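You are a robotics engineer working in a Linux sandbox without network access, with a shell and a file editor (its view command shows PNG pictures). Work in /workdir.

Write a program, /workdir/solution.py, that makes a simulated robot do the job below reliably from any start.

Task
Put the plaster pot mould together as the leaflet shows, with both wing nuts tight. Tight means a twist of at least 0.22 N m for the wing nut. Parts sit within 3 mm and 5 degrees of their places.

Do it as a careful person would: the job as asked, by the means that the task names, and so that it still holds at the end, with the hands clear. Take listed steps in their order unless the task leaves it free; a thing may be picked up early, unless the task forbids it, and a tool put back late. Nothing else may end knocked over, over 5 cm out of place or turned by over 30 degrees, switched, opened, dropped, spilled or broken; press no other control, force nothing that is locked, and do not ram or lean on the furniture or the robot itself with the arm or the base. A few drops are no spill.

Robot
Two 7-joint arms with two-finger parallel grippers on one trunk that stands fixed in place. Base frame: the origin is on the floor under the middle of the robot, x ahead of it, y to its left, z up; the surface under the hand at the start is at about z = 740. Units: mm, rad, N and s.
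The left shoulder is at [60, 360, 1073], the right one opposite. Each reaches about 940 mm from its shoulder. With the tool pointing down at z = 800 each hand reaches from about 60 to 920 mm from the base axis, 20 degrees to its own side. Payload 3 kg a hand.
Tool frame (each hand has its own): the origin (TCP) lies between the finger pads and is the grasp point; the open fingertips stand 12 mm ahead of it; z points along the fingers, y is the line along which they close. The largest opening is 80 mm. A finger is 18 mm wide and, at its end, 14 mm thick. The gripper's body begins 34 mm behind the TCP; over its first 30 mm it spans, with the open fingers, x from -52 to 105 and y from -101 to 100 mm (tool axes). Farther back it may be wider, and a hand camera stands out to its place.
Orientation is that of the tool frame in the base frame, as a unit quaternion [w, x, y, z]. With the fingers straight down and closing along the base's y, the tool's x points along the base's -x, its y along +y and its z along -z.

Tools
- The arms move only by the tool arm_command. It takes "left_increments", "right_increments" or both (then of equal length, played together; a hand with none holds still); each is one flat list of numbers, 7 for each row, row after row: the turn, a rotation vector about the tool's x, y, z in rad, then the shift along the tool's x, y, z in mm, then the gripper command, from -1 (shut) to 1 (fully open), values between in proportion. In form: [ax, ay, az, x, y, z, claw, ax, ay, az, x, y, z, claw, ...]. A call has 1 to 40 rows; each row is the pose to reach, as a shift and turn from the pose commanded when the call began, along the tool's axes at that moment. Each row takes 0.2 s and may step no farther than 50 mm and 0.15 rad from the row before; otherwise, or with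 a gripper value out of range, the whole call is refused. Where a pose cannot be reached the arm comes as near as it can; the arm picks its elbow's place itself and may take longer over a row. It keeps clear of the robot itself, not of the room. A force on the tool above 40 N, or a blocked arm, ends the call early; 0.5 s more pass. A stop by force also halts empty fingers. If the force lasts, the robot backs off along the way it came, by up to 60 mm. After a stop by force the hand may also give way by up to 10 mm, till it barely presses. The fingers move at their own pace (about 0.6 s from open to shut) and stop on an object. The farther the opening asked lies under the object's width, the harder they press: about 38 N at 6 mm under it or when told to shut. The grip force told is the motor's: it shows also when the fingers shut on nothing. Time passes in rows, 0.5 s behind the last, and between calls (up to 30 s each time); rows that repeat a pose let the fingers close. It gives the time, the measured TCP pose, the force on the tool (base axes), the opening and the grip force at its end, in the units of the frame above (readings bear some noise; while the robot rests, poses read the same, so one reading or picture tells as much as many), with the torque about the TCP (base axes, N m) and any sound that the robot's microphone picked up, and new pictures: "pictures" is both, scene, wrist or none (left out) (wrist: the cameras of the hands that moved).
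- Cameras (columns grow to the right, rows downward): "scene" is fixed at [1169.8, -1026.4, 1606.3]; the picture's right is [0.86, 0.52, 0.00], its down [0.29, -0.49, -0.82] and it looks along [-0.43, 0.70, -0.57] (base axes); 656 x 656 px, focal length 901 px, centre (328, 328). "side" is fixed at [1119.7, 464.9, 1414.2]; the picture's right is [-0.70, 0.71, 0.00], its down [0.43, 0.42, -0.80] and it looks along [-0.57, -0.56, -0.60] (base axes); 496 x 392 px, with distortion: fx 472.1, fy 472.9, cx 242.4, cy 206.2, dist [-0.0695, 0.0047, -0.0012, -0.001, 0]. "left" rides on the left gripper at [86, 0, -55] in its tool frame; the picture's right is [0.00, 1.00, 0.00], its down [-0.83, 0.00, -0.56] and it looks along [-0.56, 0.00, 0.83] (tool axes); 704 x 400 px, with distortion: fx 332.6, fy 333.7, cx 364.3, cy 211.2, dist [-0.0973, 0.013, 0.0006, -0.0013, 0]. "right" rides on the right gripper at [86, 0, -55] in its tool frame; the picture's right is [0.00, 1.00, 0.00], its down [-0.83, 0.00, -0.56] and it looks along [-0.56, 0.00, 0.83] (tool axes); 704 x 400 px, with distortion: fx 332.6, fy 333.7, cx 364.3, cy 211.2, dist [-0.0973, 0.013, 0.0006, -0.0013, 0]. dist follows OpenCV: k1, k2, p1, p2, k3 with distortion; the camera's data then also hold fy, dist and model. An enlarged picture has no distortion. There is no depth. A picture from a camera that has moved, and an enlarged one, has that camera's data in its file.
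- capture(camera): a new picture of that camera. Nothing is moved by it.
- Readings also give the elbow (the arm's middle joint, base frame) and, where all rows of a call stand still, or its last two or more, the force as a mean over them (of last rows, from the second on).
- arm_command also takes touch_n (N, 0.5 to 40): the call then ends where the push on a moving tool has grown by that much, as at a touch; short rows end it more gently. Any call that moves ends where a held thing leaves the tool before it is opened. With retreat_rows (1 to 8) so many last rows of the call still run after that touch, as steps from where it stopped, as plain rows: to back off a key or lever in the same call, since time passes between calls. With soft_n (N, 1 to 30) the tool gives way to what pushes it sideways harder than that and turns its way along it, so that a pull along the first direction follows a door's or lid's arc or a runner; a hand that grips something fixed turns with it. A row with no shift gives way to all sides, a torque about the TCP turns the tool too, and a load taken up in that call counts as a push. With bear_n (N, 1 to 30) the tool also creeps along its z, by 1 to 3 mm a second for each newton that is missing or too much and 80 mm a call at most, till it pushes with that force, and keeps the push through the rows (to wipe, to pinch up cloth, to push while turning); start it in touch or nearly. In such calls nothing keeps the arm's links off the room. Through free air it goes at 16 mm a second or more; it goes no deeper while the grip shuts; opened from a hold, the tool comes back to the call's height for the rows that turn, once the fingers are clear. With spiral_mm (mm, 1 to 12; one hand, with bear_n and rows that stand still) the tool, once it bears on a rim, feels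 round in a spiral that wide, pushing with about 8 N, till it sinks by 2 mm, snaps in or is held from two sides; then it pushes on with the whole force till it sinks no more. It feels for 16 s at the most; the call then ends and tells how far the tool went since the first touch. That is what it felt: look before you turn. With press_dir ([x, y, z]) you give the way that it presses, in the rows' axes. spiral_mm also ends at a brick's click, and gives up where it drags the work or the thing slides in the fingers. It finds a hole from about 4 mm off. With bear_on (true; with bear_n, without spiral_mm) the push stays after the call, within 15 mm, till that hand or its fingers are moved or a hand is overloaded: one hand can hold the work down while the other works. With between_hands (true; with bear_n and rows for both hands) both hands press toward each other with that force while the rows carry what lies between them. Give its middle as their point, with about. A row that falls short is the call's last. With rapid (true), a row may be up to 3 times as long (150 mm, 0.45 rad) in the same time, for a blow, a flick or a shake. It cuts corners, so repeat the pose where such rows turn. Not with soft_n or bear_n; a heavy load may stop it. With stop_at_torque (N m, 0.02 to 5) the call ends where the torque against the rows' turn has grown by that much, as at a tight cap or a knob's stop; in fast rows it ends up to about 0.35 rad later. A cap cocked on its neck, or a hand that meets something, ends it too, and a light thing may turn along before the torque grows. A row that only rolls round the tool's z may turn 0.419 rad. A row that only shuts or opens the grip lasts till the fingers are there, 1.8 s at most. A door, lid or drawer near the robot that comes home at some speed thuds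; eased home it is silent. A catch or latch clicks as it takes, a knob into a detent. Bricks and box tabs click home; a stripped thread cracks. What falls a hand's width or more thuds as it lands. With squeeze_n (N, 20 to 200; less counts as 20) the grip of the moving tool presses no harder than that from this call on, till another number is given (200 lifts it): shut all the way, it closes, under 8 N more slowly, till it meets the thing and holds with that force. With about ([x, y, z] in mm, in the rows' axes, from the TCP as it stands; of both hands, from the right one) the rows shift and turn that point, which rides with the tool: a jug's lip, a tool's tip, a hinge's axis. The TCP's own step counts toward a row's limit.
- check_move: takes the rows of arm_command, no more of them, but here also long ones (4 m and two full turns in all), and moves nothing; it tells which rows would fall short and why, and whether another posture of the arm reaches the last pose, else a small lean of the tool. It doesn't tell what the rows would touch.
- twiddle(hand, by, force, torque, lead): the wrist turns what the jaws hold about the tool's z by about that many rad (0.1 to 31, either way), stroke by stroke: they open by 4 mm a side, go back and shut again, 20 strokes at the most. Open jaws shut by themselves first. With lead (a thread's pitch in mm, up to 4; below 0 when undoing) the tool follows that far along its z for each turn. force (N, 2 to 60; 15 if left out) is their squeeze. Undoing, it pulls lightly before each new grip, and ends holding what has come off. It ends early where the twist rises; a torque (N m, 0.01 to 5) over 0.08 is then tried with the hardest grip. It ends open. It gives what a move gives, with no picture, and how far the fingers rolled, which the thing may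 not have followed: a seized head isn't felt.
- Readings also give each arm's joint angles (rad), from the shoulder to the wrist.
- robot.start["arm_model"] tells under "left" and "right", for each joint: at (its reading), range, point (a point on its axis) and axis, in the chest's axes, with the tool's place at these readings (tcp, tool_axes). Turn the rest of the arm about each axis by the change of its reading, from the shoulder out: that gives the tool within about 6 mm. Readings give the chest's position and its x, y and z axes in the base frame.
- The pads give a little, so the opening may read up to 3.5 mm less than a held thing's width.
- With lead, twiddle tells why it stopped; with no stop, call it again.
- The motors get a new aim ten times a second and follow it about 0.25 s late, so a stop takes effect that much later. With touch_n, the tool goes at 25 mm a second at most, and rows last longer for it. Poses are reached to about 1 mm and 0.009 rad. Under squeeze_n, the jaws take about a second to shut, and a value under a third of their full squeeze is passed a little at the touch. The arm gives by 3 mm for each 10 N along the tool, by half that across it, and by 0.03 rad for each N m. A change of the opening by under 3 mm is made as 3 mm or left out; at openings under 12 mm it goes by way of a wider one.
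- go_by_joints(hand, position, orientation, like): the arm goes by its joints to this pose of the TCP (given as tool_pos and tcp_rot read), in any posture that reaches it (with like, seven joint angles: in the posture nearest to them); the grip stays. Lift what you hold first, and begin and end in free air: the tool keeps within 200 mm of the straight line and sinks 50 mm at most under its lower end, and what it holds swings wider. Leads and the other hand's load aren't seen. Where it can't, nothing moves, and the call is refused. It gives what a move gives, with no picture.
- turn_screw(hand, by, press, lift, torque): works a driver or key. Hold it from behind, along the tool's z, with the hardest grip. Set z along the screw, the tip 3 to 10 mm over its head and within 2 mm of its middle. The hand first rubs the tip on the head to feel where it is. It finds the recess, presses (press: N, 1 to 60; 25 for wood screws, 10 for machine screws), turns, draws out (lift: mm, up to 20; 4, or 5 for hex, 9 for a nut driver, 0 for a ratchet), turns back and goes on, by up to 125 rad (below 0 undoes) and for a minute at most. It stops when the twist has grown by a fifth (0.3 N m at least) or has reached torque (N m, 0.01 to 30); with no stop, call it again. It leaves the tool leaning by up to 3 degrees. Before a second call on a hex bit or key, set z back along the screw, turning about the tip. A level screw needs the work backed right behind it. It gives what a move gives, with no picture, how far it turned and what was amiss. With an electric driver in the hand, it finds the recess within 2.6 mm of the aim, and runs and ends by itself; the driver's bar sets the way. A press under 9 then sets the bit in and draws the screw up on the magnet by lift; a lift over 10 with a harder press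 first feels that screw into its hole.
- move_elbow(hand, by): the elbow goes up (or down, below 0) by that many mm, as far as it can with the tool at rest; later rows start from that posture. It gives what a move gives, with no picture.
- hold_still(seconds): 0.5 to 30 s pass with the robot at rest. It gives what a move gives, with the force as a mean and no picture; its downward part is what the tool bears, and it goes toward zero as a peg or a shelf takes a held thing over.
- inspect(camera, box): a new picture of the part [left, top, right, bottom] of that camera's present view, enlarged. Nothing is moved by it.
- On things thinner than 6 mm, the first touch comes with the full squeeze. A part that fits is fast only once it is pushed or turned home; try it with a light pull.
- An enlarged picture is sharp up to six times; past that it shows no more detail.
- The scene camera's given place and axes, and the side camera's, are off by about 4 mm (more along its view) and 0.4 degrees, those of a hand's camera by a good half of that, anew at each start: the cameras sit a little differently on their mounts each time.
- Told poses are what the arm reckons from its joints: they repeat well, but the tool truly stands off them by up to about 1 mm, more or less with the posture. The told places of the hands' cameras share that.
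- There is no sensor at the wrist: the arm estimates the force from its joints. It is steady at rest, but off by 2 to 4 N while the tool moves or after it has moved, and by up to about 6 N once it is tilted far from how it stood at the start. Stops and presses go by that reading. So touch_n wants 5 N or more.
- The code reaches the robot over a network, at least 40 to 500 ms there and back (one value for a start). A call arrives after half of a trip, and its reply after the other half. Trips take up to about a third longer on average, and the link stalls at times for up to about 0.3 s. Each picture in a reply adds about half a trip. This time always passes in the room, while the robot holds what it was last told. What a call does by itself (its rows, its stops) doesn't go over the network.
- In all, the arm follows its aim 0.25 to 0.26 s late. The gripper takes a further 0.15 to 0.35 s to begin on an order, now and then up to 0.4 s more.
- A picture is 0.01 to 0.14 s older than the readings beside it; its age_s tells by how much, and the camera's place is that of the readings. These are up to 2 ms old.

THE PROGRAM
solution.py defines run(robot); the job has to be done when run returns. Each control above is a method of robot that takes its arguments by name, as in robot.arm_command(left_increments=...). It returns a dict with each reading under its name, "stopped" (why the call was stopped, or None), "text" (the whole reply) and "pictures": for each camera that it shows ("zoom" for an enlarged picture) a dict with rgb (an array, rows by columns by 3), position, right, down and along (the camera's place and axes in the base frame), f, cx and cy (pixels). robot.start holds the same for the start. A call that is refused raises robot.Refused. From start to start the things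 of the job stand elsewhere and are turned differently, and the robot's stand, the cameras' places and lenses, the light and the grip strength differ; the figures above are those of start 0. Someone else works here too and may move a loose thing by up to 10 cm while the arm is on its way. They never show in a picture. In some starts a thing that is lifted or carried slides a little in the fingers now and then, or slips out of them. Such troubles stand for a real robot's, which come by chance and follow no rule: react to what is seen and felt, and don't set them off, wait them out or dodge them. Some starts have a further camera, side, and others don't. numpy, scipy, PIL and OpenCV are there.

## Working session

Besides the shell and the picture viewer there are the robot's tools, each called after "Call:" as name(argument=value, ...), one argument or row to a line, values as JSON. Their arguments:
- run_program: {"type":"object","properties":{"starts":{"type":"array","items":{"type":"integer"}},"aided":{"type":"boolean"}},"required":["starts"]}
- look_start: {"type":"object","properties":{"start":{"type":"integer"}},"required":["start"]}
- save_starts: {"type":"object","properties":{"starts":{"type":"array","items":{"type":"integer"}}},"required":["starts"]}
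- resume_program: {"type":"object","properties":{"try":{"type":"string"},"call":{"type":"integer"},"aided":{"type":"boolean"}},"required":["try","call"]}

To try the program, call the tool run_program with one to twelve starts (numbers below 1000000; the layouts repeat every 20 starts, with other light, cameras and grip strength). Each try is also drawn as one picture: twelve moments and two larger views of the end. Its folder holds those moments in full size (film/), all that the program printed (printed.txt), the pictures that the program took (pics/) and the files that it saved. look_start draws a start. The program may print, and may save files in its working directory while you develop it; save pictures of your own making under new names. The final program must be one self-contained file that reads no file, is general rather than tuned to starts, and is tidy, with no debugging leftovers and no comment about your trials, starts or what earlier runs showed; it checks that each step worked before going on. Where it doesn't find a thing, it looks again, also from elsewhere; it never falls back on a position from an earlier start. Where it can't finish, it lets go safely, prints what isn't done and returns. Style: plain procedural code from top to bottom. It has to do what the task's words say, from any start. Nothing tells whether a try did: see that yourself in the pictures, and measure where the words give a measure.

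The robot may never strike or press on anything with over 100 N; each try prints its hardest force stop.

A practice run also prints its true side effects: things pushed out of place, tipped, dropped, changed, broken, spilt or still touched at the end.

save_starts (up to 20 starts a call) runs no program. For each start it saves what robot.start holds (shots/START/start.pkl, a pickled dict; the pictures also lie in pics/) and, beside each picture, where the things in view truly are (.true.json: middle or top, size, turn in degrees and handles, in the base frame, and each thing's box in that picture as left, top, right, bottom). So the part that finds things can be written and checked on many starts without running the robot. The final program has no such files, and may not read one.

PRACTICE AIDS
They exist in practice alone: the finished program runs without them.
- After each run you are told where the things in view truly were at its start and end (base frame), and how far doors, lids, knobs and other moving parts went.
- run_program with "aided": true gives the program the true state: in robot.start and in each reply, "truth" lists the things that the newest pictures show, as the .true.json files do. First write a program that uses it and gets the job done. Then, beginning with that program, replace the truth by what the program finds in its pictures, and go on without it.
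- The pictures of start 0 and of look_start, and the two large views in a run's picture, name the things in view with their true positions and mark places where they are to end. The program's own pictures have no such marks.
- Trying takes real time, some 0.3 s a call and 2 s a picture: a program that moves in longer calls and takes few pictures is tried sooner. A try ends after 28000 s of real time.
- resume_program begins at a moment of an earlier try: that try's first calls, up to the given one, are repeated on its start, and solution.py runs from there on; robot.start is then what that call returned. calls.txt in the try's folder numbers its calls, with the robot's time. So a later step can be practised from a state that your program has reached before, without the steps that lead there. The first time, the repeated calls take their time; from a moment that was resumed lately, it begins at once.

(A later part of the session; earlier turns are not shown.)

```bash
cd /workdir; ls; cat build.sh; wc -l src/*.py
```

```text
__pycache__
build.sh
devlib.py
dimfit.py
exp1.py
exp_common.py
gridview.py
montage.py
padfit.py
pics
runs
shots
solution.py
src
start0
tmp
#!/bin/bash
# build.sh            -> full program;  build.sh exp.py -> library + experiment (later defs override)
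cd /workdir; cat src/*.py "$@" > solution.py; python3 -c "import ast;ast.parse(open('solution.py').read())"
  190 src/10_geometry.py
   68 src/15_models.py
  126 src/20_vision.py
  119 src/30_robot.py
  503 total
```

```bash
cd /workdir; cat src/10_geometry.py src/15_models.py
```

```text
"""Puts the plaster pot mould together: foot piece, drain pins, side pieces, pouring plate, wing nuts.

Every thing is a model made of convex solids. The hand cameras find its pose by fitting the
model's edges to the pictures; the same models serve to plan grips and paths that touch nothing.
Lengths are in mm, angles in rad, and a pose is a 4 x 4 matrix.
"""
import cv2
import numpy as np
from scipy import ndimage
from scipy.spatial import ConvexHull
from scipy.spatial.transform import Rotation

# ---------------------------------------------------------------- poses

X, Y, Z = np.eye(3)


def turn(vector):
    """The pose that turns about a rotation vector."""
    pose = np.eye(4)
    pose[:3, :3] = cv2.Rodrigues(np.asarray(vector, float))[0]
    return pose


def shift(vector):
    """The pose that shifts by a vector."""
    pose = np.eye(4)
    pose[:3, 3] = vector
    return pose


def inverse(pose):
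    back = np.eye(4)
    back[:3, :3] = pose[:3, :3].T
    back[:3, 3] = -pose[:3, 3] @ pose[:3, :3]
    return back


def carry(pose, points):
    return np.asarray(points, float) @ pose[:3, :3].T + pose[:3, 3]


def rotation_of(pose):
    return Rotation.from_matrix(pose[:3, :3]).as_rotvec()


def turn_about(point, vector):
    return shift(point) @ turn(vector) @ shift(-np.asarray(point, float))


def unit(vectors):
    vectors = np.asarray(vectors, float)
    return vectors / (np.linalg.norm(vectors, axis=-1, keepdims=True) + 1e-12)


def turn_onto(start, goal):
    """The rotation vector of the least turn that takes one direction onto another."""
    axis = np.cross(unit(start), unit(goal))
    angle = np.arctan2(np.linalg.norm(axis), unit(start) @ unit(goal))
    if np.linalg.norm(axis) < 1e-9:
        axis = np.cross(start, X if abs(unit(start)[0]) < 0.9 else Y)
    return unit(axis) * angle


def lean_of(pose):
    """The angle between a pose's z axis and the vertical."""
    return float(np.arccos(np.clip(pose[2, 2], -1, 1)))


def between(start, goal, share):
    step = inverse(start) @ goal
    return start @ shift(step[:3, 3] * share) @ turn(rotation_of(step) * share)


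# ---------------------------------------------------------------- models


def box(xs, ys, zs):
    return np.array([(x, y, z) for x in xs for y in ys for z in zs], float)


def lathe(profile, x=0.0, y=0.0, sides=24):
    """The corners of a round solid about a vertical axis, from (radius, height) pairs."""
    angles = np.arange(sides) * 2 * np.pi / sides
    return np.array([(x + r * np.cos(a), y + r * np.sin(a), z) for r, z in profile for a in angles])


def slab(outline, half_thickness):
    """The corners of an (x, z) outline that is thickened along y."""
    return np.array([(x, y, z) for x, z in outline for y in (-half_thickness, half_thickness)], float)


def hull_edges(corners, spacing):
    """A convex solid's planes, and points on its edges with direction, length and both face normals."""
    hull = ConvexHull(corners)
    planes = np.unique(hull.equations.round(5) + 0.0, axis=0)
    rows = []
    for face, others in enumerate(hull.neighbors):
        for other in others[others > face]:
            normals = hull.equations[[face, other], :3]
            if normals[0] @ normals[1] < 0.9999:
                a, b = corners[np.intersect1d(hull.simplices[face], hull.simplices[other])]
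                length = np.linalg.norm(b - a)
                count = int(np.ceil(length / spacing))
                rows += [[*(a + (b - a) * (i + 0.5) / count), *unit(b - a), length / count, *normals.ravel()]
                         for i in range(count)]
    return planes, np.array(rows)


def make_model(solids, cuts=(), spacing=3.0):
    """The union of convex solids, less convex cuts, with sample points on all of its edges."""
    pieces = [hull_edges(corners, spacing) for corners in [*solids, *cuts]]
    model = {"planes": np.vstack([planes for planes, _ in pieces]), "solids": len(solids),
             "first": np.cumsum([0] + [len(planes) for planes, _ in pieces[:-1]])}
    kept = []
    for index, (_, rows) in enumerate(pieces):
        crease = (rows[:, 7:10] * rows[:, 10:13]).sum(1) < 0.9
        sideways = np.cross(rows[:, 3:6], rows[:, 7:10])
        around = [distance_to(model, rows[:, :3] + 0.1 * (np.cos(a) * rows[:, 7:10] + np.sin(a) * sideways)) < 0
                  for a in np.arange(0.2, 6.3, np.pi / 4)]
        keep = np.any(around, 0) & ~np.all(around, 0) & (crease | (index < len(solids)))
        kept.append(np.column_stack([rows, crease, np.full(len(rows), index >= len(solids))])[keep])
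    rows = np.vstack(kept)
    corners = np.vstack(solids)
    centre = (corners.min(0) + corners.max(0)) / 2
    probes = rows[np.unique(np.floor(rows[:, :3] / max(spacing, 2.5)), axis=0, return_index=True)[1], :3]
    model.update(points=rows[:, :3], tangents=rows[:, 3:6], lengths=rows[:, 6],
                 normals=rows[:, 7:13].reshape(-1, 2, 3), crease=rows[:, 13] > 0, cut=rows[:, 14] > 0,
                 corners=corners[ConvexHull(corners).vertices], centre=centre, probes=probes,
                 low=corners.min(0), high=corners.max(0),
                 radius=np.linalg.norm(corners - centre, axis=1).max())
    return model


def piece_distances(model, points):
    heights = points @ model["planes"][:, :3].T + model["planes"][:, 3]
    return np.maximum.reduceat(heights, model["first"], axis=1)


def distance_to(model, points):
    """How far at least each point lies outside the model; negative inside."""
    distance = piece_distances(model, points)
    outside = distance[:, :model["solids"]].min(1)
    if distance.shape[1] > model["solids"]:
        outside = np.maximum(outside, -distance[:, model["solids"]:].min(1))
    return outside


def hidden_by(model, points, eye):
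    """Which points the model hides from the eye; all in the model's frame."""
    rays = unit(eye - points).astype(np.float32)
    planes = model["planes"].astype(np.float32)
    speed = rays @ planes[:, :3].T
    speed[np.abs(speed) < 1e-6] = 1e-6
    meet = -(points.astype(np.float32) @ planes[:, :3].T + planes[:, 3]) / speed
    enter = np.maximum.reduceat(np.where(speed < 0, meet, 0), model["first"], axis=1).clip(0)
    leave = np.minimum.reduceat(np.where(speed > 0, meet, 1e4), model["first"], axis=1)
    leave = np.minimum(leave, np.linalg.norm(eye - points, axis=1)[:, None])
    count = model["solids"]
    depth = (leave[:, :count] - enter[:, :count]).clip(0)
    hollow = (np.minimum(leave[:, :count, None], leave[:, None, count:])
              - np.maximum(enter[:, :count, None], enter[:, None, count:])).clip(0).sum(2)
    return (depth - hollow).max(1) > 0.3


def clearance(model, pose, other, other_pose, enough=30.0):
    """The gap between two models, negative where they overlap; gaps over enough count as enough."""
    least = enough
    if np.linalg.norm(carry(pose, model["centre"]) - carry(other_pose, other["centre"])) \
            < model["radius"] + other["radius"] + enough:
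        relative = inverse(other_pose) @ pose
        for probing, probed, change in ((model, other, relative), (other, model, inverse(relative))):
            points = carry(change, probing["probes"])
            points = points[((points > probed["low"] - enough) & (points < probed["high"] + enough)).all(1)]
            if len(points):
                least = min(least, distance_to(probed, points).min())
    return least


def make_wire(lines):
    """A model that consists of straight edges alone, all of them taken as visible."""
    model = make_model([box((0, 1), (0, 1), (900, 901))])
    lines = np.array(lines, float)
    spans = np.repeat(lines[:, 1] - lines[:, 0], 12, axis=0)
    shares = np.tile((np.arange(12) + 0.5) / 12, len(lines))[:, None]
    every = np.ones(len(spans), bool)
    model.update(points=np.repeat(lines[:, 0], 12, axis=0) + spans * shares, tangents=unit(spans),
                 lengths=np.linalg.norm(spans, axis=1) / 12, normals=np.zeros((len(spans), 2, 3)),
                 crease=every, cut=every, centre=np.zeros(3))
    return model


# ---------------------------------------------------------------- the things of the job

BOTH = (-1, 1)
BASE_TOP, FOOT_HEIGHT, SIDE_HEIGHT, PLATE_HEIGHT, BOARD_TOP = 18.0, 22.0, 46.0, 12.0, 9.0
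STUD_X, STUD_TOP, CAVITY_X, PIN_NECK = 80.0, 108.0, 24.0, 11.5


def natch(x, y, z):
    return lathe([(5.65, z), (3.8, z + 5.5)], x, y, 16)


def half_cone(x):
    corners = lathe([(13.5, 0), (19, SIDE_HEIGHT)], x)
    return corners[corners[:, 1] > -1e-6]


WING = [(4.3, 1), (13.1, 5.6), (21.3, 14), (21, 19.8), (18.4, 22), (12, 20.8), (7.5, 12)]

# Each model stands upright on its origin, with its length along x. A side piece has its cavities toward -y.
MODELS = {
    "base": make_model(
        [box((-109.6, 109.6), (-69.6, 69.6), (0, BASE_TOP - 0.3))]
        + [lathe([(3.9, 17), (3.9, STUD_TOP)], k * STUD_X, 0, 16) for k in BOTH]
        + [lathe([(8, 17), (8, 24)], k * STUD_X, 0, 6) for k in BOTH]
        + [lathe([(4.1, 17), (4.1, 25), (3.4, 26)], k * 46, 0, 16) for k in BOTH], spacing=3.0),
    "foot": make_model(
        [box((-58, 58), (-29, 29), (0, FOOT_HEIGHT))] + [natch(i * 49, k * 15.5, FOOT_HEIGHT) for i in BOTH for k in BOTH],
        [lathe(profile, k * CAVITY_X) for k in BOTH for profile in ([(4.3, 8), (4.3, 20.7)], [(4.3, 20.7), (5.5, 22)])]),
    "pin": make_model([lathe([(3.2, 0), (4, 1), (4, PIN_NECK)]), lathe([(6, PIN_NECK), (6, 29), (4.8, 30)])], spacing=1.0),
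    "side": make_model([box((-58, 58), (0, 29), (0, SIDE_HEIGHT))] + [natch(k * 49, 15.5, SIDE_HEIGHT) for k in BOTH],
                       [half_cone(k * CAVITY_X) for k in BOTH]),
    "plate": make_model(
        [box((-96, 96), (-29, 29), (0, PLATE_HEIGHT))],
        [lathe([(16.5, 0), (16.5, 12)], k * CAVITY_X) for k in BOTH]
        + [lathe([(6, 0), (6, 12)], i * 49, k * 15.5, 16) for i in BOTH for k in BOTH]
        + [lathe(profile, k * STUD_X, 0, 16) for k in BOTH
           for profile in ([(4.75, 0), (4.75, 10.5)], [(4.75, 10.5), (6.25, 12)])]),
    "nut": make_model([lathe([(9.5, 0), (8, 12)])] + [slab([(k * x, z) for x, z in WING], 1.8) for k in BOTH],
                      [lathe([(4.35, 0), (4.35, 12)])], spacing=1.0),
    "block board": make_model([box((-100, 100), (-120, 120), (0, BOARD_TOP)), box((-47, 47), (-87, -65), (8, 23))],
                              spacing=5.0),
    "rail board": make_model([box((-110, 110), (-120, 120), (0, BOARD_TOP))]
                             + [box((k * 55 - 6, k * 55 + 6), (40, 110), (8, 21)) for k in BOTH], spacing=5.0),
    "leaflet": make_model([np.array([(x, y, z) for x in (-210, 210) for y, z in ((-96.5, 0), (66, 265), (96.5, 0))])],
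                          spacing=10.0),
}

# The hand in its tool frame, and the finger on the +y side when the jaws are shut.
HAND = make_model([
    box((-20, 20), (-103, 101), (-112, -34)), box((-52, -30), (-15, 15), (-82, -46)),
    slab([(75, -65), (96, -50), (110, -72), (89, -85)], 15), slab([(28, -90), (31, -100), (84, -79), (78, -69)], 6),
    lathe([(46, -112), (46, -295)], sides=12), box((-30, 30), (-103, 90), (-153, -112))], spacing=6.0)
FINGER = make_model([
    slab([(k * x, z) for k in BOTH for x, z in ((8.8, -5), (8.8, 10), (6.8, 12.3))], 7.25) + [0, 7.25, 0],
    np.vstack([box((-9, 9), (8, 15), (-5,)), box((-10.5, 10.5), (17, 26), (-23,))]),
    box((-10.5, 10.5), (12, 26), (-34, -23))], spacing=2.5)

# The edges of the wide open fingers that show clearly in their own hand's camera.
OPEN_FINGER_EDGES = make_wire([[(x, k * (40 + y), z) for x, y, z in line] for k in BOTH for line in (
    ((8, 1.5, 11.15), (8, 9, 11.35)), ((8, 10, 11.3), (8, 13.5, 11.3)), ((-8.7, 1, -4.45), (-8.7, 7, -4.65)),
    ((8.7, 9.45, -4), (8.7, 9.45, 9)), ((8.7, 14.3, -4), (8.7, 14.3, 8)), ((8, 8, -5), (-7, 8, -5)),
    ((8.7, 8.7, -4.75), (8.7, 15, -4.75)))])


def fingers_at(tool, opening):
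    return [(FINGER, tool @ side @ shift(Y * opening / 2)) for side in (np.eye(4), np.diag([-1.0, -1, 1, 1]))]
```

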